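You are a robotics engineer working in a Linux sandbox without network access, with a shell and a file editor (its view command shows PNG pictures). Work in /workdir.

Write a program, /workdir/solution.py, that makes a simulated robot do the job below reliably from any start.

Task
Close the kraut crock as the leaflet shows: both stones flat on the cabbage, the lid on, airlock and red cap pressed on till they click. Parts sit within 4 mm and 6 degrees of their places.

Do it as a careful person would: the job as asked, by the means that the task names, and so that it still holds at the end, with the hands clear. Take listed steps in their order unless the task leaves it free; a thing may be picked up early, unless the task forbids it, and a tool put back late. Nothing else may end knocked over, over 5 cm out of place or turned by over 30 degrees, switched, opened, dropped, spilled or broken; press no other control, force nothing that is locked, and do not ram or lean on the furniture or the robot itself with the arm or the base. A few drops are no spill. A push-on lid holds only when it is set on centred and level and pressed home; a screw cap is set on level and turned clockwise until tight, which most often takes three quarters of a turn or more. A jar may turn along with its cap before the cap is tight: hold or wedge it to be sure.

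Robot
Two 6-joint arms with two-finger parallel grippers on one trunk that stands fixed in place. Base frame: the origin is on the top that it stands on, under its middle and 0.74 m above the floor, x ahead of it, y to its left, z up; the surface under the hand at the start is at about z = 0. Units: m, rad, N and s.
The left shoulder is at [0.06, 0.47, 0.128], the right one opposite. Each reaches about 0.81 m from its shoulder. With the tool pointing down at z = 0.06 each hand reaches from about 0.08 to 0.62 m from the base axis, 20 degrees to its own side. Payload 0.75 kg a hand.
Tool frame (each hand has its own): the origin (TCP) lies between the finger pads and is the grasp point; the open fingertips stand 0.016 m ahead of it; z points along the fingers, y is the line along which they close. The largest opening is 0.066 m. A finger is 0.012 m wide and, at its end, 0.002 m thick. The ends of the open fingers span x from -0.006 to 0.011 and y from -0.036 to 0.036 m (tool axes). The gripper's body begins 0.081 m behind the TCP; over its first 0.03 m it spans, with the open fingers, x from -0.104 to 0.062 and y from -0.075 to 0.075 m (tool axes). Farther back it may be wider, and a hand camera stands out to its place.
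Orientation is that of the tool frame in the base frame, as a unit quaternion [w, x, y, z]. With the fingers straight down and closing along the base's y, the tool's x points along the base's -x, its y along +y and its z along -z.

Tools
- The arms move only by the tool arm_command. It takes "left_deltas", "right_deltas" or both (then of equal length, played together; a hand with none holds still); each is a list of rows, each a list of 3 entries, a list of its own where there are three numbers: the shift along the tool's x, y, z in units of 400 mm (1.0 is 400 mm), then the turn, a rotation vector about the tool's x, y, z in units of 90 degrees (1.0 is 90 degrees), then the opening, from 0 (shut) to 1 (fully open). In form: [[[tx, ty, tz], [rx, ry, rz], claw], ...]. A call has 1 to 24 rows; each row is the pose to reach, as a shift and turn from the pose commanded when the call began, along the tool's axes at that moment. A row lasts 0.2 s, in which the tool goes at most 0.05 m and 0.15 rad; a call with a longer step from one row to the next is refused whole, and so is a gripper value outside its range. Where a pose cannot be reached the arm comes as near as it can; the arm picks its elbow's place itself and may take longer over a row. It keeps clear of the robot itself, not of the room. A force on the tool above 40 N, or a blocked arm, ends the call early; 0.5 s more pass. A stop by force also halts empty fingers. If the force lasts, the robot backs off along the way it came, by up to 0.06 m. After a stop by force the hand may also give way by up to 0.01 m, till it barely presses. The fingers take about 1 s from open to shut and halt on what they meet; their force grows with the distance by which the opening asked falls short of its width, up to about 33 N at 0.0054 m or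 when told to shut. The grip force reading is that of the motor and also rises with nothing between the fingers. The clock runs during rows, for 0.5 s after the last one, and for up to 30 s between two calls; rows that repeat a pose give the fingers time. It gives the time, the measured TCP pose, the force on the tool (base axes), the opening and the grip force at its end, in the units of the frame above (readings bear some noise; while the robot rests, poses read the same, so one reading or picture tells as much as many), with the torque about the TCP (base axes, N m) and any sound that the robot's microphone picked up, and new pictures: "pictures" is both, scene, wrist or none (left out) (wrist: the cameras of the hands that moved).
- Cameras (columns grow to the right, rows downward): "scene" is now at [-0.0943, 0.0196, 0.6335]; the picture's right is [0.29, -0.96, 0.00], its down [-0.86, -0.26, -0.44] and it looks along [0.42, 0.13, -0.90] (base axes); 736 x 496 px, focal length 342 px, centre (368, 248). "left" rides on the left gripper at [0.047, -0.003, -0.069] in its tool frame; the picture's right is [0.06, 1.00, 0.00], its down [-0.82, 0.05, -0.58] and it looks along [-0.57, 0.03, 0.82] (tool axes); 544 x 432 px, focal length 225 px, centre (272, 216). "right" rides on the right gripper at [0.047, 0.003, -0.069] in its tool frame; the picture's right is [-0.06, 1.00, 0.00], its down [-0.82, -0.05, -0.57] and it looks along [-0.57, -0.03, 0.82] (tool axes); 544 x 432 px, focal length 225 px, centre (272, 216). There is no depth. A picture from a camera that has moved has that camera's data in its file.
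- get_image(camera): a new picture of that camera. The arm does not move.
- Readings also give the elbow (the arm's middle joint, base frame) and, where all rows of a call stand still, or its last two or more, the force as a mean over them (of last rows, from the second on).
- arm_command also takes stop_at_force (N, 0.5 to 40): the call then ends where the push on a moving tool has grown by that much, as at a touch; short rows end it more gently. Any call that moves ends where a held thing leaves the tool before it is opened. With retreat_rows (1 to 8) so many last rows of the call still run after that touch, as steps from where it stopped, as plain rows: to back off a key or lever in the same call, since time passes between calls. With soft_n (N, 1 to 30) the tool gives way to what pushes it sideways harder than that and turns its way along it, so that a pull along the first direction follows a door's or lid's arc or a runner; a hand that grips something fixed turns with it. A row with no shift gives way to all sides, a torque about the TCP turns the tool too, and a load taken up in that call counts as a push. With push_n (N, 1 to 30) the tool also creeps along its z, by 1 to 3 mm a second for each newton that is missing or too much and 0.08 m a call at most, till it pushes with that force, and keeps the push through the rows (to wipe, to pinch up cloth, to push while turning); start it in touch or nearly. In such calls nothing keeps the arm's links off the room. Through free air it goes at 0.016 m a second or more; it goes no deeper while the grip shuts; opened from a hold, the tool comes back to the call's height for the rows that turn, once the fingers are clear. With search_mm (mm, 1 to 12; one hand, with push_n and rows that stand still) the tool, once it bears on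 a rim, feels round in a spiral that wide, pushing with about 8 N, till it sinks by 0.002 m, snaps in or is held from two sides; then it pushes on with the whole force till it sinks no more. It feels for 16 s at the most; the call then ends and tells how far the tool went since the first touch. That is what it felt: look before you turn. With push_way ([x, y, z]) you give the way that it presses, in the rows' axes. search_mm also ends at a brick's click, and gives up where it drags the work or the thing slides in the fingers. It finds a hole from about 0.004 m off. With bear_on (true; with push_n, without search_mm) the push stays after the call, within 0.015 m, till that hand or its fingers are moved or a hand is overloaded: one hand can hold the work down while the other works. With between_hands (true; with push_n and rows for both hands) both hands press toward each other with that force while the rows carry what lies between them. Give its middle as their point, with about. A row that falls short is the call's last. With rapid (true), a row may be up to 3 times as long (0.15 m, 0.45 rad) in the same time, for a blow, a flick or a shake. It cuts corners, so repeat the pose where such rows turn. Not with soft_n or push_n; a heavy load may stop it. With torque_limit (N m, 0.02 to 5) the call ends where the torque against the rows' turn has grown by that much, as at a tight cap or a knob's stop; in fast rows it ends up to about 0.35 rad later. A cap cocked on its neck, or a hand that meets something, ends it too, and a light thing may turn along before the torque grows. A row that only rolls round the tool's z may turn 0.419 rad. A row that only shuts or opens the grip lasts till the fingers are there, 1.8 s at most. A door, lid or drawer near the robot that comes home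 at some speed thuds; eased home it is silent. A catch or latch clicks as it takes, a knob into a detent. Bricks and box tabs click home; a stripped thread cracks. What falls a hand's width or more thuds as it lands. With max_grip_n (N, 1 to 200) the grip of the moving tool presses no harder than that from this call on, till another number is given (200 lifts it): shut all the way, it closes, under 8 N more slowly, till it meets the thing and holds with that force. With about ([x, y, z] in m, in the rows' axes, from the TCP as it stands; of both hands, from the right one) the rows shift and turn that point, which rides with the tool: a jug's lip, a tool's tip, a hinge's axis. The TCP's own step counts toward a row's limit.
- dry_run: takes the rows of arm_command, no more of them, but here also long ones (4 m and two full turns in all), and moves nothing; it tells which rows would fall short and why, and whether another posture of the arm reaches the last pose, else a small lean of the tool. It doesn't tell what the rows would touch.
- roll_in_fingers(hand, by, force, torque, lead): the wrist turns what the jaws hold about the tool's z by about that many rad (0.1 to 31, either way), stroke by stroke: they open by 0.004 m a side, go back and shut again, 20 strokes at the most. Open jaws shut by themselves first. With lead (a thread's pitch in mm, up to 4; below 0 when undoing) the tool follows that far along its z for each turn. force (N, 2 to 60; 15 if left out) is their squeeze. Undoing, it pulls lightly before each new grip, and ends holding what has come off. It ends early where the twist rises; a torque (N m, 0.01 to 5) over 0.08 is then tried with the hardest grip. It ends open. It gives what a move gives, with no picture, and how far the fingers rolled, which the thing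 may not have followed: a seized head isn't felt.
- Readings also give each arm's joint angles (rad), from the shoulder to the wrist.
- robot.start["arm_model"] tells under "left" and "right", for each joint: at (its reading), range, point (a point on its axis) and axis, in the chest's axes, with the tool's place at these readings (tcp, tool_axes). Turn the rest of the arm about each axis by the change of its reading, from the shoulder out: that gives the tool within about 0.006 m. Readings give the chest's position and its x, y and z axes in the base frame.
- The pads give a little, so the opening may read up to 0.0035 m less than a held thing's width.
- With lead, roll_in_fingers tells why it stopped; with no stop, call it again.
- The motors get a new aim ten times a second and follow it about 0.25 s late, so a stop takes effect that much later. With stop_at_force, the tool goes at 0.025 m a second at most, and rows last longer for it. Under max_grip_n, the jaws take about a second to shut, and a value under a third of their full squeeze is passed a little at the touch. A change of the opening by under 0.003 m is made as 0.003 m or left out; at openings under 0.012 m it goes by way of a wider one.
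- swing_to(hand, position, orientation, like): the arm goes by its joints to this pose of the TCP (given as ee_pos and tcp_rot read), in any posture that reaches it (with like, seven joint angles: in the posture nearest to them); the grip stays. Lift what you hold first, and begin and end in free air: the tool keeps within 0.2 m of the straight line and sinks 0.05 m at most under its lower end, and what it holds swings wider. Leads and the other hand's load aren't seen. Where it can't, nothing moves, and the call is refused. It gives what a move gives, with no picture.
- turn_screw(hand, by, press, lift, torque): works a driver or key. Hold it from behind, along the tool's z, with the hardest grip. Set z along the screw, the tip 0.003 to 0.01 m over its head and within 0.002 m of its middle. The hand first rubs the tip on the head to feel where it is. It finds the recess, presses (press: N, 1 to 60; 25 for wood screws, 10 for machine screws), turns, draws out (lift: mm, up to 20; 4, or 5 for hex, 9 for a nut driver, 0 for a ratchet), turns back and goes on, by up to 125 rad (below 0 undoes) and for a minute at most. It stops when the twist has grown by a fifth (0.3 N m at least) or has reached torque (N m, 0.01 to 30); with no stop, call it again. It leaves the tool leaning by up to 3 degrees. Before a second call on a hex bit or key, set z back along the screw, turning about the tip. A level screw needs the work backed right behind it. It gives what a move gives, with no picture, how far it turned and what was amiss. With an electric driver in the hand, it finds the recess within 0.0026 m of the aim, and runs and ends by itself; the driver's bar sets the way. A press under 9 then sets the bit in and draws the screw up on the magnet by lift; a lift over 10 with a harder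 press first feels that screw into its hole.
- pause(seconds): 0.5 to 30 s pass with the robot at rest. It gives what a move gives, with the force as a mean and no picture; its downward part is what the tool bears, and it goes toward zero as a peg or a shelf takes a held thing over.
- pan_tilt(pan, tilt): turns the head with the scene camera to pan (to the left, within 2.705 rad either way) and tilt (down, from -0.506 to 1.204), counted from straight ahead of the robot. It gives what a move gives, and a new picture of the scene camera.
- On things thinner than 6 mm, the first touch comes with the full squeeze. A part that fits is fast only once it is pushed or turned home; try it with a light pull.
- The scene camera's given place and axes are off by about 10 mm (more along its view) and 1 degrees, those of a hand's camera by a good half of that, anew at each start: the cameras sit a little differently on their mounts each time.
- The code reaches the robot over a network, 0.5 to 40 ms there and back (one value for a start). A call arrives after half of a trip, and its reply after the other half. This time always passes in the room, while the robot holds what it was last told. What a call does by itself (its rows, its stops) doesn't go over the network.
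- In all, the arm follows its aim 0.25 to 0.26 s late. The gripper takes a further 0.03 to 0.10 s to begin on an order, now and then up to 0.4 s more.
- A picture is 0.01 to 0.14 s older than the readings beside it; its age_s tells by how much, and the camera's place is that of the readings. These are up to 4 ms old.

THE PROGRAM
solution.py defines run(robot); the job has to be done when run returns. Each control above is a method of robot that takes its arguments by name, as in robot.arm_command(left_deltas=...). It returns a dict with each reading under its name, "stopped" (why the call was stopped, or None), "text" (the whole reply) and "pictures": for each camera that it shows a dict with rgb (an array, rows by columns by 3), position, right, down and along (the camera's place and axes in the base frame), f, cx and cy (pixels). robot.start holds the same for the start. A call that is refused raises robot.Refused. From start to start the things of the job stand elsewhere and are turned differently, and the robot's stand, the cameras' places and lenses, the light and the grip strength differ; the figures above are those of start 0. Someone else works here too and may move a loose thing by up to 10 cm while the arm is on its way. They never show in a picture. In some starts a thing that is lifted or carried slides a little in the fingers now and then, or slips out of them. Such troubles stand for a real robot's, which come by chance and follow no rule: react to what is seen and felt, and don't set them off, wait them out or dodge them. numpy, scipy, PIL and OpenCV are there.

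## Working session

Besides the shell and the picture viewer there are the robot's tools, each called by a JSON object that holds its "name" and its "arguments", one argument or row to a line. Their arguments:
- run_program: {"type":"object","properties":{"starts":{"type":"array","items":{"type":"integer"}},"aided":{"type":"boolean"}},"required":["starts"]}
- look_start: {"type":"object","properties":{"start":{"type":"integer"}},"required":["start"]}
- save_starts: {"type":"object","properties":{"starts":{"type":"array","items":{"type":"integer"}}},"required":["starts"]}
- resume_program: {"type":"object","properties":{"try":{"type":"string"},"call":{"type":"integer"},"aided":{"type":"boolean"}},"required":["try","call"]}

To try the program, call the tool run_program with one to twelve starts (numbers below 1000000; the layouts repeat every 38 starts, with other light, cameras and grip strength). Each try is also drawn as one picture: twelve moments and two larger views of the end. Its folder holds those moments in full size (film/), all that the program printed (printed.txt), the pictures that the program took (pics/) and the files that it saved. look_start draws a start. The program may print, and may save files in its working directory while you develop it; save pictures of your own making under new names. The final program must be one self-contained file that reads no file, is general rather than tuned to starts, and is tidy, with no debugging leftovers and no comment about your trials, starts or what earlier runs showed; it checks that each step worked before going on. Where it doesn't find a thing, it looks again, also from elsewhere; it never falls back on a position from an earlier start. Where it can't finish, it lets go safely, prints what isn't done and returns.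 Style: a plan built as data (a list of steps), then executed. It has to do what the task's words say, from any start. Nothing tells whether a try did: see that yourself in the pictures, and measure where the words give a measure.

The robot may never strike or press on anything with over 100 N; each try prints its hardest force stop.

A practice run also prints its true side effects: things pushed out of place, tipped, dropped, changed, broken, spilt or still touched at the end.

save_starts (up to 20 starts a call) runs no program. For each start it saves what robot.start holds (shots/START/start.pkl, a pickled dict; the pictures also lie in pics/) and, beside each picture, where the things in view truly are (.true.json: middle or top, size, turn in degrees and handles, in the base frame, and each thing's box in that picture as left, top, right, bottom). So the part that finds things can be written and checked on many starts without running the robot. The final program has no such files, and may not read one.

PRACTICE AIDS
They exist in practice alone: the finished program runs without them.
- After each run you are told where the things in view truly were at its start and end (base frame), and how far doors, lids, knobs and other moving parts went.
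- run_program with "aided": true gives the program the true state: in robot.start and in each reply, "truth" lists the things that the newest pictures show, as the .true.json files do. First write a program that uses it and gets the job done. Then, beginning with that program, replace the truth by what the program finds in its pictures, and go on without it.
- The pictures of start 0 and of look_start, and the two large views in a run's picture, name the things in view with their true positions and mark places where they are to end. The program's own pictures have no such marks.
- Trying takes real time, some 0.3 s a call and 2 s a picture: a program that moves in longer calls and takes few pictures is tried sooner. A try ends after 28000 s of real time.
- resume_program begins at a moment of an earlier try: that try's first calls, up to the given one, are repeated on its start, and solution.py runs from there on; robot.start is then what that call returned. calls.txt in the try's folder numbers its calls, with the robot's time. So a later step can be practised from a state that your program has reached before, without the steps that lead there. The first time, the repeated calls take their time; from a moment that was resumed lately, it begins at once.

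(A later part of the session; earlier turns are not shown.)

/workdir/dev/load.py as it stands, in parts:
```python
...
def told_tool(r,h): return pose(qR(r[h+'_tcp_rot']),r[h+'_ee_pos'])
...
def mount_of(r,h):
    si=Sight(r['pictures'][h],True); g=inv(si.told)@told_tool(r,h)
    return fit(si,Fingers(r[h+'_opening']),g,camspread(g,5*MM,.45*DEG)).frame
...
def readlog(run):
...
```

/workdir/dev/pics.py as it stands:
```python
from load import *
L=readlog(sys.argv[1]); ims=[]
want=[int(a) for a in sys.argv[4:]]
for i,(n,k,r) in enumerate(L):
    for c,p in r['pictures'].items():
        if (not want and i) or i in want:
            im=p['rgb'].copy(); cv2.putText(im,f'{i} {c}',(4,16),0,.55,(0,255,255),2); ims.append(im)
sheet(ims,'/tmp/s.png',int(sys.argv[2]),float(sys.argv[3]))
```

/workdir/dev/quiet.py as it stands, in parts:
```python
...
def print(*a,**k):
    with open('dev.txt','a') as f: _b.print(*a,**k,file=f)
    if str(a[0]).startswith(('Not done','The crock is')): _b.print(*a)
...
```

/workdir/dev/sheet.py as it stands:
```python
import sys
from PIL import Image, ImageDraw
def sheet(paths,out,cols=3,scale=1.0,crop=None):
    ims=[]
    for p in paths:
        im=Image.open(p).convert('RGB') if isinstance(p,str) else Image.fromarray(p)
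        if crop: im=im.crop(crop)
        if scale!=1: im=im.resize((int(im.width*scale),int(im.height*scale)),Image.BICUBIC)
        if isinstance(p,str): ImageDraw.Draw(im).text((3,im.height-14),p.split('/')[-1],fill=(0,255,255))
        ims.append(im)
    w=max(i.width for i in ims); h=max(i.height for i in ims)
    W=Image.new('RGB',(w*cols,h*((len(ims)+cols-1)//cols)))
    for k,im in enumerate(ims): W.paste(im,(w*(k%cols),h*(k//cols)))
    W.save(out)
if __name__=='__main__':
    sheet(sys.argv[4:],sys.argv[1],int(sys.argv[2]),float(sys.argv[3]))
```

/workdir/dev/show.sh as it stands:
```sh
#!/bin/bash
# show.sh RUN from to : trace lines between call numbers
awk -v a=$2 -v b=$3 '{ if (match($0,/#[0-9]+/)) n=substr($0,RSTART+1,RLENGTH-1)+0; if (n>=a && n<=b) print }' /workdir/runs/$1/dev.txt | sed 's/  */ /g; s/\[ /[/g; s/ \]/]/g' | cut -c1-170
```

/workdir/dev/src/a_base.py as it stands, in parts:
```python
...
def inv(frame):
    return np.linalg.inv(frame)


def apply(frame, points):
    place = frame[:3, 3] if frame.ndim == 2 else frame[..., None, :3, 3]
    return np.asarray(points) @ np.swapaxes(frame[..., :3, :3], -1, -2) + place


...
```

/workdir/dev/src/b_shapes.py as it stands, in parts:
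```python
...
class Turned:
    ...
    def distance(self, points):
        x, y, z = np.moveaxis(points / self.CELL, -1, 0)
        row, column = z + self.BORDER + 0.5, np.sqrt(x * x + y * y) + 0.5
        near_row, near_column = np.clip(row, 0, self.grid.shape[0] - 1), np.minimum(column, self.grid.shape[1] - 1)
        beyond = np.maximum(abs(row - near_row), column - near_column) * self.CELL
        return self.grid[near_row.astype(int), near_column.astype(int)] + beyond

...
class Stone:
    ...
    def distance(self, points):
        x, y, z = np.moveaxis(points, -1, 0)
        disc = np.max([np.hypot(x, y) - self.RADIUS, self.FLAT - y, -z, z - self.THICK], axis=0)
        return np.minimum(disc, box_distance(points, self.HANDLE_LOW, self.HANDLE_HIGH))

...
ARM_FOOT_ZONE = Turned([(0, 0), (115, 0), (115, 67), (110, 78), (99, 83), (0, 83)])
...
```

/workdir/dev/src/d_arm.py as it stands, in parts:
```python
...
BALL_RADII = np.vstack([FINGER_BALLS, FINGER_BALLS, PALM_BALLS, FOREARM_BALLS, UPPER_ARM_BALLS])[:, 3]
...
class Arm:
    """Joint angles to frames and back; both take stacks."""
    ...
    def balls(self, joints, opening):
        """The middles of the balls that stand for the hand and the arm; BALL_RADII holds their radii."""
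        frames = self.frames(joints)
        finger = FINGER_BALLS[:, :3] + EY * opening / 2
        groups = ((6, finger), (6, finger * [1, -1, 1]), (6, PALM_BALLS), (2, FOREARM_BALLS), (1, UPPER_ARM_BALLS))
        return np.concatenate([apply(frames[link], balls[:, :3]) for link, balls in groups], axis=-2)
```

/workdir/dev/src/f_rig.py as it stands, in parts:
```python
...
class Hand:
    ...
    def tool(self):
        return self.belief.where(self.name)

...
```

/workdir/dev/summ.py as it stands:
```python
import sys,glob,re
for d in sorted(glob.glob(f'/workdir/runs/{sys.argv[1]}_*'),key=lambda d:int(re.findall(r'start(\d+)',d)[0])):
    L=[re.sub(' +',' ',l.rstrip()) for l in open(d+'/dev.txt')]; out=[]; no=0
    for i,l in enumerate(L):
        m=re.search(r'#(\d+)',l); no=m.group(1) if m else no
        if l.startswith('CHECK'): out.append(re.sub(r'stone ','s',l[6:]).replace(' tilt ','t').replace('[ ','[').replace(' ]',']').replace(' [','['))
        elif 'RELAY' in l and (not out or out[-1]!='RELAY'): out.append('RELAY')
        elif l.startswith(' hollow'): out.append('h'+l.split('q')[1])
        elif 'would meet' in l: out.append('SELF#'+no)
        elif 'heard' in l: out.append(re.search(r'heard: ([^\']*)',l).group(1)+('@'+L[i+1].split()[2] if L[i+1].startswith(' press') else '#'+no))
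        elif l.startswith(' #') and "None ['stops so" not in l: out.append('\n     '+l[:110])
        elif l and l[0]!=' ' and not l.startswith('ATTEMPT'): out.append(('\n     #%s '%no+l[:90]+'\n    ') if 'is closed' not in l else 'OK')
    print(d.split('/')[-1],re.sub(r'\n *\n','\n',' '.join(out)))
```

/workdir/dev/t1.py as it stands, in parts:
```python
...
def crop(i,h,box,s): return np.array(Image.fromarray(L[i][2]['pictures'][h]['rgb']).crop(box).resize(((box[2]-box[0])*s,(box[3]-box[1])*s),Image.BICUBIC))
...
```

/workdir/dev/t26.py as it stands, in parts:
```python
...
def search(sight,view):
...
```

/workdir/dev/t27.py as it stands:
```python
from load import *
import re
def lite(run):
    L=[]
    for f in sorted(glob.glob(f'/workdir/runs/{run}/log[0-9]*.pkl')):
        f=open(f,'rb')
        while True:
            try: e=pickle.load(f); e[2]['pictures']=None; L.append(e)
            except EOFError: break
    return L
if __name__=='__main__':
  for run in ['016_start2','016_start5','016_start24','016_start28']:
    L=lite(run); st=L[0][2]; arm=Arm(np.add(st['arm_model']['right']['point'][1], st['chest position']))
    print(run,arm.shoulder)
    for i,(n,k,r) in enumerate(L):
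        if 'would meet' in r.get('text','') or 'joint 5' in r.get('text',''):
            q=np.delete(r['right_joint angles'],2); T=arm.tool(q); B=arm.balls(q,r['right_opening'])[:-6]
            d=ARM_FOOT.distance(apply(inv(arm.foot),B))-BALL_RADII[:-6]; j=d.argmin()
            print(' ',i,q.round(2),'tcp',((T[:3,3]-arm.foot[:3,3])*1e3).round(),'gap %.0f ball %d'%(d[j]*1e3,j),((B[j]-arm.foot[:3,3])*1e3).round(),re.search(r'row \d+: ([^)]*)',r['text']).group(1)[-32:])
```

{"name": "run_program", "arguments": {
  "starts": [24,28,5,11,12,15,16,19,21,30,34,36],
  "aided": true
}}

```text
start 24: the program ran to its end; ended at 336 s after 219 calls; force stops 0; side effects: none; picture: runs/019_start24/film.png
truly, at the start (base frame, m): kraut crock middle [0.251, 0.007, 0.063], turned -1.0 degrees; weight stone middle [0.098, 0.278, 0.017], turned 12.0 degrees; weight stone middle [0.328, 0.365, 0.017], turned 120.0 degrees; crock lid middle [0.432, -0.138, 0.02], turned -12.0 degrees; airlock middle [0.168, -0.363, 0.016], turned 75.0 degrees; airlock cap middle [0.199, -0.185, 0.007], turned 129.0 degrees; drilled block middle [0.282, -0.352, 0.014], turned -109.0 degrees; kraut crock leaflet middle [0.652, -0.018, 0.133], turned -93.0 degrees
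truly, at the end (base frame, m): kraut crock middle [0.251, 0.007, 0.063], turned -1.0 degrees; weight stone middle [0.284, 0.015, 0.089], turned -75.0 degrees; weight stone middle [0.217, -0.002, 0.089], turned 105.0 degrees; crock lid middle [0.251, 0.008, 0.137], turned -26.0 degrees; airlock middle [0.167, -0.363, 0.016], turned 76.0 degrees; airlock cap middle [0.199, -0.185, 0.007], turned 129.0 degrees; drilled block middle [0.282, -0.352, 0.014], turned -109.0 degrees
Not done: airlock, cap

start 28: the program ran to its end; ended at 436 s after 278 calls; force stops 0; side effects: none; picture: runs/019_start28/film.png
truly, at the start (base frame, m): kraut crock middle [0.304, -0.093, 0.063], turned -97.0 degrees; weight stone middle [0.184, 0.104, 0.017], turned -149.0 degrees; weight stone middle [0.221, 0.267, 0.017], turned 34.0 degrees; crock lid middle [0.396, -0.327, 0.02], turned -68.0 degrees; airlock middle [0.099, -0.26, 0.016], turned -106.0 degrees; airlock cap middle [0.173, -0.403, 0.007], turned -88.0 degrees; kraut crock leaflet middle [0.596, -0.102, 0.133], turned -80.0 degrees; drilled block middle [0.315, -0.486, 0.014], turned -83.0 degrees
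truly, at the end (base frame, m): kraut crock middle [0.304, -0.093, 0.063], turned -97.0 degrees; weight stone middle [0.327, -0.065, 0.089], turned -44.0 degrees; crock lid middle [0.304, -0.095, 0.137], turned 66.0 degrees; airlock middle [0.304, -0.095, 0.174], turned 178.0 degrees; airlock cap middle [0.304, -0.095, 0.209], turned 118.0 degrees; drilled block middle [0.315, -0.486, 0.014], turned -83.0 degrees
The crock is closed.

start 5: the program ran to its end; ended at 335 s after 200 calls; force stops 0; side effects: none; picture: runs/019_start5/film.png
truly, at the start (base frame, m): kraut crock middle [0.271, 0.089, 0.063], turned -104.0 degrees; weight stone middle [0.349, 0.24, 0.017], turned -11.0 degrees; weight stone middle [0.311, 0.386, 0.017], turned 8.0 degrees; crock lid middle [0.202, -0.11, 0.02], turned 4.0 degrees; airlock middle [0.17, -0.36, 0.016], turned 107.0 degrees; airlock cap middle [0.361, -0.129, 0.007], turned -88.0 degrees; drilled block middle [0.284, -0.278, 0.014], turned -91.0 degrees; kraut crock leaflet middle [0.639, 0.024, 0.133], turned -84.0 degrees
truly, at the end (base frame, m): kraut crock middle [0.271, 0.089, 0.063], turned -104.0 degrees; crock lid middle [0.27, 0.087, 0.137], turned 77.0 degrees; airlock middle [0.27, 0.087, 0.174], turned -49.0 degrees; airlock cap middle [0.27, 0.087, 0.209], turned -113.0 degrees; drilled block middle [0.284, -0.278, 0.014], turned -91.0 degrees
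The crock is closed.

start 11: the program ran to its end; ended at 268 s after 174 calls; force stops 0; side effects: none; picture: runs/019_start11/film.png
truly, at the start (base frame, m): kraut crock middle [0.349, 0.144, 0.063], turned 179.0 degrees; weight stone middle [0.354, 0.417, 0.017], turned 85.0 degrees; weight stone middle [0.122, 0.285, 0.017], turned -137.0 degrees; crock lid middle [0.306, -0.108, 0.02], turned -77.0 degrees; airlock middle [0.142, 0.021, 0.016], turned -28.0 degrees; airlock cap middle [0.122, -0.193, 0.007], turned 48.0 degrees; drilled block middle [0.319, -0.249, 0.014], turned -87.0 degrees; kraut crock leaflet middle [0.603, 0.194, 0.133], turned -78.0 degrees
truly, at the end (base frame, m): kraut crock middle [0.349, 0.144, 0.063], turned 179.0 degrees; crock lid middle [0.349, 0.145, 0.137], turned -14.0 degrees; airlock middle [0.349, 0.145, 0.174], turned -166.0 degrees; airlock cap middle [0.349, 0.145, 0.209], turned 108.0 degrees; drilled block middle [0.319, -0.249, 0.014], turned -87.0 degrees
The crock is closed.

start 12: the program ran to its end; ended at 264 s after 169 calls; force stops 0; side effects: none; picture: runs/019_start12/film.png
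truly, at the start (base frame, m): kraut crock middle [0.395, 0.047, 0.063], turned -107.0 degrees; weight stone middle [0.284, 0.278, 0.017], turned -5.0 degrees; weight stone middle [0.371, 0.443, 0.017], turned -138.0 degrees; crock lid middle [0.325, -0.156, 0.02], turned -82.0 degrees; airlock middle [0.297, -0.418, 0.016], turned 169.0 degrees; airlock cap middle [0.173, -0.066, 0.007], turned 15.0 degrees; drilled block middle [0.283, -0.297, 0.014], turned -93.0 degrees; kraut crock leaflet middle [0.633, -0.075, 0.133], turned -103.0 degrees
truly, at the end (base frame, m): kraut crock middle [0.395, 0.047, 0.063], turned -107.0 degrees; crock lid middle [0.394, 0.047, 0.137], turned -7.0 degrees; airlock middle [0.394, 0.047, 0.174], turned -164.0 degrees; airlock cap middle [0.394, 0.047, 0.209], turned 2.0 degrees; drilled block middle [0.283, -0.297, 0.014], turned -93.0 degrees
The crock is closed.

start 15: the program ran to its end; ended at 308 s after 204 calls; force stops 0; side effects: none; picture: runs/019_start15/film.png
truly, at the start (base frame, m): kraut crock middle [0.25, -0.065, 0.063], turned -136.0 degrees; weight stone middle [0.194, 0.158, 0.017], turned 108.0 degrees; weight stone middle [0.432, 0.306, 0.017], turned -42.0 degrees; crock lid middle [0.323, -0.299, 0.02], turned -75.0 degrees; airlock middle [0.32, -0.538, 0.016], turned -12.0 degrees; airlock cap middle [0.208, -0.576, 0.007], turned -30.0 degrees; kraut crock leaflet middle [0.596, -0.223, 0.133], turned -90.0 degrees; drilled block middle [0.254, -0.455, 0.014], turned -94.0 degrees
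truly, at the end (base frame, m): kraut crock middle [0.25, -0.065, 0.063], turned -136.0 degrees; weight stone middle [0.214, -0.063, 0.089], turned 90.0 degrees; weight stone middle [0.285, -0.062, 0.089], turned -90.0 degrees; crock lid middle [0.251, -0.066, 0.137], turned -166.0 degrees; airlock middle [0.251, -0.066, 0.174], turned -100.0 degrees; airlock cap middle [0.251, -0.066, 0.209], turned -51.0 degrees; drilled block middle [0.254, -0.455, 0.014], turned -94.0 degrees; kraut crock leaflet middle [0.596, -0.223, 0.133], turned -90.0 degrees
The crock is closed.

start 16: the program ran to its end; ended at 411 s after 252 calls; force stops 0; side effects: none; picture: runs/019_start16/film.png
truly, at the start (base frame, m): kraut crock middle [0.29, -0.077, 0.063], turned -82.0 degrees; weight stone middle [0.248, 0.113, 0.017], turned 115.0 degrees; weight stone middle [0.182, 0.33, 0.017], turned -66.0 degrees; crock lid middle [0.304, -0.287, 0.02], turned -82.0 degrees; airlock middle [0.423, -0.411, 0.016], turned 159.0 degrees; airlock cap middle [0.174, -0.377, 0.007], turned -133.0 degrees; drilled block middle [0.325, -0.437, 0.014], turned -85.0 degrees; kraut crock leaflet middle [0.605, -0.092, 0.133], turned -74.0 degrees
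truly, at the end (base frame, m): kraut crock middle [0.29, -0.077, 0.063], turned -82.0 degrees; weight stone middle [0.313, -0.051, 0.089], turned -44.0 degrees; crock lid middle [0.29, -0.078, 0.137], turned -153.0 degrees; airlock middle [0.29, -0.078, 0.174], turned 178.0 degrees; airlock cap middle [0.29, -0.078, 0.209], turned 43.0 degrees; drilled block middle [0.325, -0.437, 0.014], turned -85.0 degrees
The crock is closed.

start 19: the program ran to its end; ended at 359 s after 240 calls; force stops 0; side effects: none; picture: runs/019_start19/film.png
truly, at the start (base frame, m): kraut crock middle [0.277, 0.081, 0.063], turned 156.0 degrees; weight stone middle [0.309, 0.301, 0.017], turned 134.0 degrees; weight stone middle [0.288, 0.559, 0.017], turned 48.0 degrees; crock lid middle [0.214, -0.123, 0.02], turned -95.0 degrees; airlock middle [0.223, -0.366, 0.016], turned 165.0 degrees; airlock cap middle [0.139, -0.324, 0.007], turned -107.0 degrees; drilled block middle [0.302, -0.279, 0.014], turned -92.0 degrees
truly, at the end (base frame, m): kraut crock middle [0.277, 0.082, 0.063], turned 156.0 degrees; crock lid middle [0.277, 0.08, 0.137], turned -138.0 degrees; airlock middle [0.277, 0.08, 0.174], turned -89.0 degrees; airlock cap middle [0.277, 0.08, 0.209], turned 111.0 degrees; drilled block middle [0.302, -0.279, 0.014], turned -92.0 degrees
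The crock is closed.

start 21: the program ran to its end; ended at 361 s after 208 calls; force stops 0; side effects: none; picture: runs/019_start21/film.png
truly, at the start (base frame, m): kraut crock middle [0.289, -0.096, 0.063], turned -8.0 degrees; weight stone middle [0.24, 0.077, 0.017], turned -174.0 degrees; weight stone middle [0.187, 0.344, 0.017], turned -137.0 degrees; crock lid middle [0.335, -0.338, 0.02], turned -179.0 degrees; airlock middle [0.021, -0.153, 0.016], turned 119.0 degrees; airlock cap middle [0.387, -0.48, 0.007], turned 160.0 degrees; kraut crock leaflet middle [0.537, -0.141, 0.133], turned -87.0 degrees; drilled block middle [0.256, -0.478, 0.014], turned -88.0 degrees
truly, at the end (base frame, m): kraut crock middle [0.289, -0.096, 0.063], turned -8.0 degrees; crock lid middle [0.289, -0.096, 0.137], turned 46.0 degrees; airlock middle [0.289, -0.096, 0.174], turned -47.0 degrees; airlock cap middle [0.289, -0.096, 0.209], turned 59.0 degrees; drilled block middle [0.256, -0.478, 0.014], turned -88.0 degrees; kraut crock leaflet middle [0.537, -0.141, 0.133], turned -87.0 degrees
The crock is closed.

start 30: the program ran to its end; ended at 397 s after 235 calls; force stops 0; side effects: none; picture: runs/019_start30/film.png
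truly, at the start (base frame, m): kraut crock middle [0.401, -0.129, 0.063], turned 93.0 degrees; weight stone middle [0.275, 0.076, 0.017], turned 1.0 degrees; weight stone middle [0.441, 0.066, 0.017], turned 106.0 degrees; crock lid middle [0.149, -0.147, 0.02], turned 74.0 degrees; airlock middle [0.285, -0.495, 0.016], turned -3.0 degrees; airlock cap middle [0.104, -0.342, 0.007], turned 7.0 degrees; drilled block middle [0.298, -0.366, 0.014], turned -90.0 degrees; kraut crock leaflet middle [0.608, -0.112, 0.133], turned -90.0 degrees
truly, at the end (base frame, m): kraut crock middle [0.401, -0.13, 0.063], turned 93.0 degrees; weight stone middle [0.417, -0.16, 0.089], turned -150.0 degrees; crock lid middle [0.4, -0.131, 0.137], turned 164.0 degrees; airlock middle [0.4, -0.131, 0.174], turned -82.0 degrees; airlock cap middle [0.4, -0.131, 0.209], turned 141.0 degrees; drilled block middle [0.298, -0.366, 0.014], turned -90.0 degrees
The crock is closed.

start 34: the program ran to its end; ended at 279 s after 171 calls; force stops 0; side effects: none; picture: runs/019_start34/film.png
truly, at the start (base frame, m): kraut crock middle [0.37, 0.204, 0.063], turned 50.0 degrees; weight stone middle [0.127, 0.131, 0.017], turned -144.0 degrees; weight stone middle [0.214, 0.476, 0.017], turned 117.0 degrees; crock lid middle [0.29, -0.065, 0.02], turned -76.0 degrees; airlock middle [0.378, -0.334, 0.016], turned -72.0 degrees; airlock cap middle [0.068, -0.093, 0.007], turned -137.0 degrees; drilled block middle [0.425, -0.262, 0.014], turned -128.0 degrees; kraut crock leaflet middle [0.635, 0.063, 0.133], turned -85.0 degrees
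truly, at the end (base frame, m): kraut crock middle [0.37, 0.204, 0.063], turned 50.0 degrees; crock lid middle [0.369, 0.204, 0.137], turned -106.0 degrees; airlock middle [0.369, 0.204, 0.174], turned 151.0 degrees; airlock cap middle [0.369, 0.204, 0.209], turned -18.0 degrees; drilled block middle [0.425, -0.262, 0.014], turned -128.0 degrees
The crock is closed.

start 36: the program ran to its end; ended at 315 s after 186 calls; force stops 0; side effects: none; picture: runs/019_start36/film.png
truly, at the start (base frame, m): kraut crock middle [0.313, -0.06, 0.063], turned -81.0 degrees; weight stone middle [0.314, 0.136, 0.017], turned -127.0 degrees; weight stone middle [0.069, 0.215, 0.017], turned 31.0 degrees; crock lid middle [0.393, -0.26, 0.02], turned -166.0 degrees; airlock middle [0.106, -0.309, 0.016], turned 5.0 degrees; airlock cap middle [0.222, -0.472, 0.007], turned 138.0 degrees; drilled block middle [0.352, -0.413, 0.014], turned -84.0 degrees; kraut crock leaflet middle [0.664, -0.105, 0.133], turned -89.0 degrees
truly, at the end (base frame, m): kraut crock middle [0.313, -0.06, 0.063], turned -81.0 degrees; crock lid middle [0.314, -0.06, 0.137], turned -167.0 degrees; airlock middle [0.314, -0.06, 0.174], turned 154.0 degrees; airlock cap middle [0.314, -0.06, 0.209], turned -54.0 degrees; drilled block middle [0.352, -0.413, 0.014], turned -84.0 degrees
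The crock is closed.
```

```bash
cd /workdir/dev; python summ.py 019 | cut -c1-200
```

```text
019_start5 s1[0.1 1.1 -0.6]t0.5 s2[1. 0.4 -0.]t0.7 lid[-0.5 -1.4 1.9]t0.3 RELAY snap@15 
     #152 cap: the cap is not seen where it should be
     h0.42 cap[0. -0.2 -0.2]t0.2 snap@19 OK
019_start11 
     #11 stone 1: the stone 1 is not seen where it should be
     s1[-0.5 -0.2 -0.]t1.0 s2[0.4 0.7 -0.6]t0.9 lid[-0.3 -0.7 0.5]t0.2 snap@15 h0.30 snap@12 OK
019_start12 s1[0.3 -1.3 -0.5]t0.3 s2[-1.5 -1.3 0.7]t1.2 lid[0.1 -1.3 0.5]t0.4 snap@18 h0.29 cap[-0.3 0.1 -0.4]t1.3 snap@19 OK
019_start15 s1[-0.1 1.4 0.4]t1.0 
      #57 arm_command stopped in row 5 (left hand): the held thing left the tool; the commanded pose is now the mea 
     #57 stone 2: the left hand was stopped: stopped in row 5 (left hand): the held thing left the 
     s2[-0. 0.1 -0.6]t0.6 lid[-0.4 0.3 1.7]t0.2 RELAY 
     #129 airlock: the airlock is not seen where it should be
     snap@15 h0.12 snap@15 OK
019_start16 s1[0.9 0.1 -0.1]t1.3 
      #52 arm_command stopped in row 6 (right hand): the held thing left the tool; the commanded pose is now the me 
     #52 stone 2: the right hand was stopped: stopped in row 6 (right hand): the held thing left th
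     RELAY 
      #98 arm_command stopped in row 6 (right hand): the held thing left the tool; the commanded pose is now the me 
     #98 stone 2: the right hand was stopped: stopped in row 6 (right hand): the held thing left th
     s2[-0.6 0.6 -0.8]t0.5 lid[0.7 0.1 1.]t0.6 snap@18 h0.02 cap[-0.4 0.6 -2.]t1.4 snap@24 OK
019_start19 s1[0. -0.3 0.1]t1.5 
      #47 arm_command stopped in row 4 (left hand): the held thing left the tool; the commanded pose is now the mea 
     #47 stone 2: the left hand was stopped: stopped in row 4 (left hand): the held thing left the 
     s2[0.7 0.7 -0.8]t0.6 
      #98 arm_command stopped in row 4 (right hand): the held thing left the tool; the commanded pose is now the me 
     #98 lid: the right hand was stopped: stopped in row 4 (right hand): the held thing left the to
      #113 arm_command stopped in row 6 (right hand): the held thing left the tool; the commanded pose is now the m 
     #113 lid: the right hand was stopped: stopped in row 6 (right hand): the held thing left the to
     lid[-0.2 -0.1 0.4]t0.3 snap@15 h0.30 cap[-0.3 -0.6 -0.5]t0.3 snap@24 OK
019_start21 s1[-0.8 -1.2 0.1]t0.4 s2[-2.3 -1. -0.]t1.1 lid[-0.1 -1.3 0.5]t0.1 thud#109 
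     #109 airlock: the right hand was stopped: stopped in row 9 (right hand): the held thing left th
     RELAY snap@15 h0.27 snap@15 OK
019_start24 s1[0.7 -1.7 -0.4]t0.7 s2[-0.2 -1.8 0.9]t1.1 lid[-1.1 1.2 0.3]t0.7 RELAY SELF#107 SELF#109 SELF#111 SELF#113 
     #113 airlock: the right arm fell short
     RELAY SELF#122 SELF#126 SELF#128 
     #129 airlock: the right hand does not get to its place
     RELAY SELF#142 
     #142 airlock: the right arm fell short
     RELAY SELF#155 SELF#157 SELF#159 SELF#161 
     #161 airlock: the right arm fell short
     RELAY SELF#171 
     #171 airlock: the right arm fell short
     RELAY SELF#184 
     #184 airlock: the right arm fell short
     RELAY SELF#197 
     #197 airlock: the right arm fell short
     RELAY SELF#210 SELF#212 SELF#214 
     #214 airlock: the right arm fell short
     #216 Not done: airlock, cap
    
019_start28 
     #10 stone 1: the stone 1 is not seen where it should be
     s1[0.1 1.2 0.1]t0.7 s2[-0.5 2.6 -0.]t0.2 lid[0.8 -0.1 1.1]t0.1 snap@15 h0.15 cap[1.3 -4. 0.2]t0.6 
     #188 cap: the cap does not sit right
     #198 cap: the cap is not seen where it should be
     #207 cap: the cap is not seen where it should be
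     #216 cap: the cap is not seen where it should be
     h0.07 cap[0.1 -0.1 -2.2]t0.8 snap@28 OK
019_start30 s1[0.5 1.3 -1.2]t0.2 RELAY s2[-1.1 0.9 0.2]t1.0 lid[-1.5 -0.8 0.1]t0.1 RELAY snap@18 SELF#181 SELF#185 SELF#187 
     #188 cap: the right hand does not get to its place
     h0.10 cap[-1.3 0.2 -2.6]t0.6 snap@24 OK
019_start34 s1[-0.6 -1.4 0.7]t1.6 s2[1.1 -0.9 -0.4]t0.8 lid[0.5 -0.4 0.7]t0.4 snap@22 h0.23 snap@15 OK
019_start36 s1[1.6 -0.9 0.3]t0.5 s2[0.3 -2. 0.9]t1.0 lid[0.4 0.7 0.5]t0.2 RELAY snap@18 h0.05 snap@15 OK
```

```bash
cd /workdir/dev; ./show.sh 019_start24 102 130 | grep -v "see #" | cut -c1-135; python - <<'E'
from t27 import *
for run in ['019_start24','019_start30']:
    L=lite(run); arm=Arm((.06,-.47,.128))
    for i,(n,k,r) in enumerate(L):
        if 'would meet' in r.get('text',''):
            q=np.delete(r['right_joint angles'],2); T=arm.tool(q); B=arm.balls(q,r['right_opening'])[:-6]
            d=ARM_FOOT_ZONE.distance(apply(inv(arm.foot),B))-BALL_RADII[:-6]; j=d.argmin()
            d2=ARM_FOOT_ZONE.distance(apply(inv(arm.foot),arm.balls(q,.066)[:-6]))-BALL_RADII[:-6]
            print(' ',i,'tcp',((T[:3,3]-arm.foot[:3,3])*1e3).round(),'gap %.0f ball %d; open: %.0f ball %d'%(d[j]*1e3,j,d2.min()*1e3,d2.argmin()),re.search(r'short by (\S*)',r['text']).group(1))
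E
```

```text
 choose airlock right tool z [-0.45, -0.05, -0.89] RELAY [332. -150. 16.]
 travel #103 r [194.8 -354.4 81.7] [0.49, -0.16, 2.35, 0.19, 1.43, 0.71] miss [2. -1. 5. 4. -3. 4.]
 move #105 r [175.4 -358.1 43.7] miss [1.4 0.2 -2.4 -0.1 0. 0.2] F [0.1 0.4 1.5] o42.7
 #107 arm_command None ["right hand out of reach, approached as far as the arm can: row 3 (row 3: the arm would meet the robot's body; 
 move #107 r [162.9 -359.4 18.7] miss [6.8 -0. 11.2 -0.1 0.2 0.1] F [1. 0.4 1.2] o42.7
 #109 arm_command None ["right hand out of reach, approached as far as the arm can: row 3 (row 3: the arm would meet the robot's body; 
 move #109 r [163. -359.4 18.7] miss [5. 0.3 11.2 -0.3 0.6 0.2] F [0. 0.2 0.8] o42.7
 #111 arm_command None ["right hand out of reach, approached as far as the arm can: row 3 (row 3: the arm would meet the robot's body; 
 move #111 r [163. -359.4 18.7] miss [2.5 -0.6 11.9 -0.6 1.5 0.3] F [0. -0.6 1.3] o42.7
 #113 arm_command None ["right hand out of reach, approached as far as the arm can: row 2 (row 2: the arm would meet the robot's body; 
airlock: the right arm fell short
ATTEMPT airlock #114 t 177.1 cpu 29
 choose airlock right tool z [-0.45, -0.05, -0.89] RELAY [332. -150. 16.]
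 travel #116 r [195.8 -354.7 170.] [0.5, -0.3, 2.16, 0.18, 1.75, 0.77] miss [0. -1. 2. 9. 5. 4.]
 choose airlock right tool z [-0.45, -0.05, -0.89] RELAY [332. -150. 16.]
 travel #118 r [196.2 -354.8 82.5] [0.49, -0.16, 2.35, 0.18, 1.42, 0.72] miss [3. 1. 5. 8. -1. 2.]
 move #120 r [175.7 -357.8 43.7] miss [0.6 0.3 -0.9 -0.1 0. -0.4] F [0.3 -0.5 0.8] o42.7
 #122 arm_command None ["right hand out of reach, approached as far as the arm can: row 4 (row 4: the arm would meet the robot's body; 
 move #122 r [163.2 -359.2 18.7] miss [6.8 1. 8.3 -0.1 0.3 -0.3] F [0.5 -1.6 2.1] o42.7
 move #124 r [163.2 -359.2 18.7] miss [4.7 2. 7.1 -0.1 0.4 0.1] F [1.4 -0.1 1.3] o42.7
 #126 arm_command None ["right hand out of reach, approached as far as the arm can: row 2 (row 2: the arm would meet the robot's body; 
 move #126 r [163.2 -359.2 18.7] miss [3.6 1.9 7.9 -0.1 0.7 0.1] F [1.2 0.5 -1.2] o42.7
 #128 arm_command None ["right hand out of reach, approached as far as the arm can: row 2 (row 2: the arm would meet the robot's body; 
 move #128 r [163.2 -359.2 18.7] miss [1.6 0.6 8.9 -0.5 1.5 0.4] F [-1. 0.3 0.5] o42.7
airlock: the right hand does not get to its place
  107 tcp [105. 108.  33.] gap 7 ball 5; open: -2 ball 5 0.004
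  109 tcp [103. 107.  33.] gap 6 ball 5; open: -4 ball 5 0.004
  111 tcp [101. 106.  34.] gap 3 ball 5; open: -7 ball 5 0.005
  113 tcp [ 97. 105.  38.] gap -1 ball 5; open: -11 ball 5 0.005
  122 tcp [105. 108.  30.] gap 7 ball 5; open: -2 ball 5 0.006
  126 tcp [102. 109.  29.] gap 6 ball 5; open: -3 ball 5 0.004
  128 tcp [100. 108.  31.] gap 4 ball 5; open: -6 ball 5 0.004
  142 tcp [102. 110.  40.] gap 8 ball 2; open: -1 ball 2 0.01
  155 tcp [104. 108.  33.] gap 7 ball 5; open: -3 ball 5 0.008
  157 tcp [103. 108.  31.] gap 6 ball 5; open: -4 ball 5 0.003
  159 tcp [101. 107.  32.] gap 4 ball 5; open: -6 ball 5 0.005
  161 tcp [ 98. 106.  34.] gap 2 ball 5; open: -9 ball 5 0.005
  171 tcp [102. 111.  40.] gap 9 ball 2; open: -1 ball 2 0.009
  184 tcp [106. 109.  42.] gap 9 ball 7; open: -0 ball 6 0.004
  197 tcp [103. 110.  43.] gap 8 ball 2; open: -1 ball 2 0.005
  210 tcp [106. 108.  33.] gap 8 ball 5; open: -2 ball 5 0.005
  212 tcp [103. 107.  34.] gap 6 ball 5; open: -4 ball 5 0.003
  214 tcp [100. 106.  36.] gap 2 ball 5; open: -8 ball 5 0.006
  181 tcp [ 42. 138.  26.] gap 8 ball 3; open: 6 ball 3 0.003
  185 tcp [ 42. 138.  26.] gap 8 ball 3; open: 6 ball 3 0.003
  187 tcp [ 42. 138.  26.] gap 8 ball 3; open: 6 ball 3 0.003
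```

```bash
cd /workdir/dev; ./show.sh 019_start28 170 199 | cut -c1-135 | grep -v "leaflet\|block"; python pics.py 019_start28 3 0.7 179 187 198
```

```text
 move #170 r [303.1 -94. 236.1] miss [-0.6 0.2 2.3 0.2 0. -0.2] F [1.1 2.3 4.2] o37.4
 see #171 r cap True q0.77 sh0.70 sur [75 0] [-0. -0. 0. -0.1 -0.2 -0.1] true [306 -94 228] t32 err [1.3 0.7 -1.5]
 see #171 r lid True q0.81 sh0.54 sur [5 5] [-0.2 -0.1 -0.4 -1. -0. -0.1] true [305 -94 137] t0 err [3. 0.5 -0.5]
 move #172 r [303.2 -93.9 236.2] miss [-1.2 -0. 2.1 0.4 -0.1 -0.2] F [-2.5 -3.1 1.1] o37.4
 see #173 r cap True q0.75 sh0.76 sur [1 1] [0. -0.2 -0.3 1. 0.1 0.1] true [306 -94 228] t32 err [0.9 0.5 -1.6]
 see #173 r lid True q0.80 sh0.53 sur [4 4] [0.2 0.1 -0.2 -0.8 -0.7 -0.3] true [305 -94 137] t0 err [3. 0.5 -0.5]
 move #174 r [303.2 -93.9 236.1] miss [-0.9 0.3 2.4 0.1 -0. -0.1] F [-2.9 -4.7 1.6] o37.4
 see #175 r cap True q0.82 sh0.74 sur [54 0] [-0. 0.1 0.1 -0.5 -0.2 -0.1] true [307 -94 228] t33 err [0. 0.8 -1.5]
 see #175 r lid True q0.80 sh0.54 sur [2 2] [-0.1 0. -0.1 -0.6 0. -0.] true [305 -94 137] t0 err [3. 0.5 -0.5]
 move #176 r [303.2 -93.9 236.1] miss [-0. 0.2 2.1 0.3 -0.1 -0.1] F [0.5 2. 3.] o37.4
 see #177 r cap True q0.80 sh0.75 sur [56 1] [-0.1 -0.1 -0.2 0.5 -0.4 -0.] true [308 -94 228] t32 err [0.1 0.8 -1.6]
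 see #177 r lid True q0.79 sh0.53 sur [2 2] [0.2 -0.3 -0.3 -0.5 0.2 0.] true [305 -94 137] t0 err [3.1 0.5 -0.5]
 move #178 r [303.3 -93.9 228.1] miss [2.1 0.1 -1.5 0.1 -0.1 -0.1] F [1.1 0.3 2.5] o37.4
 see #179 r cap True q0.85 sh0.75 sur [2 2] [-0.3 0.2 0.1 -1. -1.2 -0.5] true [310 -94 217] t33 err [0.1 0.6 -2.3]
 see #179 r lid True q0.82 sh0.48 sur [6 6] [0.4 1. 0.5 0.8 -0.2 0.] true [305 -94 137] t0 err [3. 0.5 -0.5]
 press #180 3 miss [1.7 -0.4 5.4 0.2 0.3 0.] F [1.5 2.1 0.7] o37.4
 press #181 6 miss [2.3 -0.2 2. 0.1 0.2 0.1] F [3.5 3. 6.4] o37.4
 press #182 9 miss [2.7 0.3 1.6 0.3 -0.1 -0.1] F [1.5 2. 9.] o37.4
 press #183 12 miss [3. 0.4 1.4 0.3 -0.2 -0.2] F [2.4 4.6 13.9] o37.4
 press #184 15 miss [3. 0.3 1.4 0.3 -0.2 -0.2] F [2.2 4. 15.5] o37.4
 press #185 0 miss [-0.1 0.3 -0. 0. 0. 0.] F [-0.2 1.3 0.9] o37.4
 grip #186 60.0 -> 60.7 0.2
 move #187 r [287.2 -90.4 284.9] miss [2.2 -1.1 -2.1 -0.5 0.5 -0.3] F [-1.7 -4.3 -3.] o60.7
 see #188 r cap True q0.73 sh1.00 sur [0 0] [-0.4 -0.4 0.4 0.9 1.2 0.5] true [310 -93 213] t32 err [1.1 0.2 -2.9]
 see #188 r lid True q0.76 sh0.62 sur [5 5] [1. 2. -1. 0.6 -1.3 -0.4] true [304 -95 137] t0 err [4. 1.5 -0.5]
CHECK cap [1.3 -4. 0.2] tilt 0.6
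cap: the cap does not sit right
 grip #191 60.0 -> 60.7 0.1
 move #192 r [275.3 -88. 329.9] miss [0.9 -0.1 0.1 0.2 0.4 -0.3] F [-1.6 -4.3 -2.4] o60.7
ATTEMPT cap #192 t 291.0 cpu 46
 see #193 s lid True q0.76 sh0.69 sur [10 10] [1. 1.8 -4. 0.3 0.3 -0.2] true [304 -95 137] t0 err [3.4 1.2 -0.5]
 choose cap right tool z [0.3, 0.16, -0.94] 
 travel #195 r [289.2 -104.2 287.5] [1.06, 0.06, 1.34, -0.13, 1.5, 0.62] miss [2. 0. 3. 1. -1. 12.]
 see #196 r lid True q0.81 sh0.53 sur [4 4] [-0.3 -0.1 -2.7 -0.2 -0.1 -0.1] true [304 -95 137] t0 err [3.2 1.2 -0.5]
 choose cap right tool z [0.3, 0.16, -0.94] 
 travel #197 r [291.1 -104.2 287.5] [1.07, 0.06, 1.34, -0.14, 1.5, 0.63] miss [0. 3. 1. 7. -3. -1.]
 see #198 r cap False q0.49 sh0.85 sur [] [-0.6 1.9 0.8 -0.5 0.8 0.5] true [310 -93 213] t32 err [1.4 0.5 -3.8]
cap: the cap is not seen where it should be
```

View /tmp/s.png

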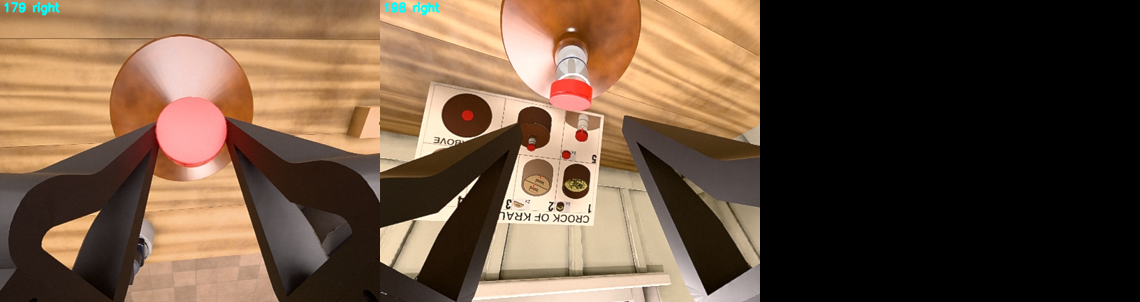

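```bash
cd /workdir/dev; ./show.sh 019_start28 152 170 | cut -c1-135 | grep -v "leaflet\|block\| lid "; cat > crop.py <<'E'
from load import *
# crop.py RUN cx cy half size cols idx...
L=readlog(sys.argv[1]); cx,cy,h,size,cols=map(int,sys.argv[2:7]); ims=[]
for i in map(int,sys.argv[7:]):
    for c,p in L[i][2]['pictures'].items():
        im=cv2.resize(p['rgb'][cy-h:cy+h,cx-h:cx+h],(size,size),interpolation=cv2.INTER_CUBIC); cv2.putText(im,f'{i}',(4,16),0,.55,(0,0,255),2); ims.append(im)
sheet(ims,'/tmp/s.png',cols,1)
E
python crop.py 019_start28 272 190 90 270 4 159 161 164 167
```

```text
 travel #153 r [191.9 -394.4 170.8] [0.52, -0.57, 2.29, 0.04, 1.63, -0.08] miss [-7. 8. 3. 1. -9. -10.]
 see #154 r cap True q0.98 sh1.00 sur [1 1] [-0.9 -1.1 -0.3 0.6 0.3 0.1] true [173 -403 7] t0 err [7.7 -1.5 0.]
 choose cap right tool z [-0.13, -0.11, -0.98] 
 travel #155 r [192.6 -393. 87.2] [0.52, -0.46, 2.51, 0.04, 1.31, -0.08] miss [-4. -1. 3. -1. -7. -5.]
 see #156 r cap True q0.99 sh1.00 sur [2 2] [0.5 -0.6 0.7 1.2 0.3 0.1] true [173 -403 7] t0 err [7.7 -1.4 0.]
 move #157 r [187.5 -398.7 46.5] miss [-0.1 -0.4 -0.8 0.2 0.1 0.3] F [0.3 1.1 1.4] o52.2
 see #158 r cap True q0.96 sh1.00 sur [4 4] [0.1 -0.1 1.1 -1.4 -0.1 -0.] true [173 -403 7] t0 err [7.7 -1.4 0.]
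 move #159 r [183.7 -401.8 18.9] miss [1.1 0.7 -1.1 0. 0.1 0.] F [1.2 -0.4 1.3] o52.2
 see #160 r cap True q0.82 sh1.00 sur [7 7] [0.2 0. 0.3 -1.6 0.7 0.3] true [173 -403 7] t0 err [7.6 -1.4 0.]
 move #161 r [183.7 -401.8 18.9] miss [-0. -0.1 -0.1 -0.1 0.2 0.1] F [1.5 1.6 -1.9] o52.2
 see #162 r cap True q0.84 sh1.00 sur [0 0] [0.1 -0.1 0.1 0.2 0.2 0.1] true [173 -403 7] t0 err [7.6 -1.4 0.]
 grip #163 0.0 -> 37.7 33.5
 move #164 r [183.7 -401.8 58.9] miss [0.3 -1. -0. 0.2 -0.4 0.1] F [1.1 1.9 -3.2] o37.4
 see #165 r cap True q0.83 sh0.73 sur [9 9] [-0.8 1.1 1.2 -6.5 -2.9 -1.2] true [174 -403 47] t39 err [7.7 -2.2 -0.7]
 see #166 r cap True q0.83 sh0.76 sur [3 3] [-0.4 0.1 0.2 -0.8 -2.1 -0.8] true [174 -403 47] t39 err [7.8 -2.3 -0.8]
 hollow False q0.15
 travel #168 r [301.9 -94.5 261.2] [1.08, 0.23, 1.19, -0.21, 1.66, -2.18] miss [-3. 3. 1. 2. -6. 2.]
 see #169 r cap True q0.79 sh0.71 sur [48 1] [-0.1 0.1 -0.3 -0.5 -0.6 -0.3] true [305 -95 250] t32 err [1.5 1. -0.7]
 move #170 r [303.1 -94. 236.1] miss [-0.6 0.2 2.3 0.2 0. -0.2] F [1.1 2.3 4.2] o37.4Traceback (most recent call last):
  File "/workdir/dev/crop.py", line 7, in <module>
    sheet(ims,'/tmp/s.png',cols,1)
    ~~~~~^^^^^^^^^^^^^^^^^^^^^^^^^
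  File "/workdir/dev/sheet.py", line 11, in sheet
    w=max(i.width for i in ims); h=max(i.height for i in ims)
ValueError: max() iterable argument is empty
```

View /tmp/s.png

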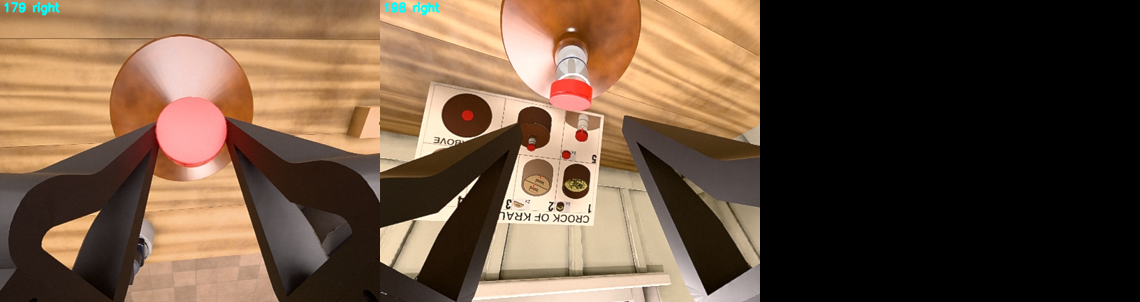

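```bash
cd /workdir/dev; python crop.py 019_start28 272 190 90 270 4 162 165 171 188; python - <<'E'
from t27 import *
for d in sorted(glob.glob('/workdir/runs/01[469]_*')):
    run=d.split('/')[-1]; L=lite(run); out=[]
    for i,(n,k,r) in enumerate(L[:-1]):
        for h in('left','right'):
            rows=k.get(h+'_deltas')
            if rows and len(rows)==8 and rows[0][2]==0 and rows[0]==rows[-1] and .036<r[h+'_opening']<.0385:
                f=lambda j:[t['tilt'] for t in L[j][2]['truth'] if t['name']=='airlock cap']
                T=told_tool(r,h); out.append((i,f(i),f(i+1),'pitch %.0f'%np.degrees(np.arcsin(T[2,0]))))
    print(run[4:],*out,end='; ')
E
```

```text
start0 (139, [0], [0], 'pitch -42'); start1 (180, [0], [1], 'pitch -17'); start10 (202, [0], [0], 'pitch 10') (237, [0], [1], 'pitch -21'); start13 (195, [0], [0], 'pitch -29'); start14; start2 (158, [0], [0], 'pitch 8') (175, [180], [180], 'pitch -20') (209, [180], [180], 'pitch -23') (257, [180], [180], 'pitch -32') (301, [180], [180], 'pitch -31') (345, [180], [180], 'pitch -20') (395, [180], [180], 'pitch -35') (441, [180], [180], 'pitch -23'); start3; start4 (162, [0], [0], 'pitch -32'); start5; start6 (80, [0], [0], 'pitch -20') (137, [0], [1], 'pitch -39'); start7; start8 (81, [0], [0], 'pitch 10') (139, [0], [0], 'pitch -30'); start10 (174, [0], [0], 'pitch 10'); start14 (192, [0], [0], 'pitch -8'); start2 (163, [0], [0], 'pitch 7') (189, [0], [0], 'pitch -17'); start20 (152, [0], [1], 'pitch 11'); start24; start25 (75, [0], [0], 'pitch -22') (144, [0], [0], 'pitch -29'); start28 (206, [0], [40], 'pitch 12') (224, [180], [180], 'pitch -14') (278, [180], [180], 'pitch -22') (329, [178], [178], 'pitch -20'); start3 (152, [0], [0], 'pitch -28'); start31 (174, [0], [0], 'pitch -30'); start37 (154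, [0], [0], 'pitch 11') (169, [0], [1], 'pitch 11'); start5 (75, [0], [0], 'pitch -30') (252, [0], [0], 'pitch -30'); start7 (152, [0], [0], 'pitch -23'); start11 (155, [0], [1], 'pitch -26'); start12 (139, [0], [0], 'pitch -21'); start15 (181, [0], [0], 'pitch 10'); start16 (213, [0], [0], 'pitch 11'); start19 (95, [0], [0], 'pitch -30') (205, [0], [0], 'pitch -30'); start21 (185, [0], [0], 'pitch 9'); start24; start28 (163, [0], [39], 'pitch 12') (237, [33], [33], 'pitch -3'); start30 (202, [0], [0], 'pitch 9'); start34 (152, [0], [0], 'pitch -18'); start36 (162, [0], [0], 'pitch 10'); start5 (75, [0], [0], 'pitch -30') (166, [0], [0], 'pitch -29'); 
```

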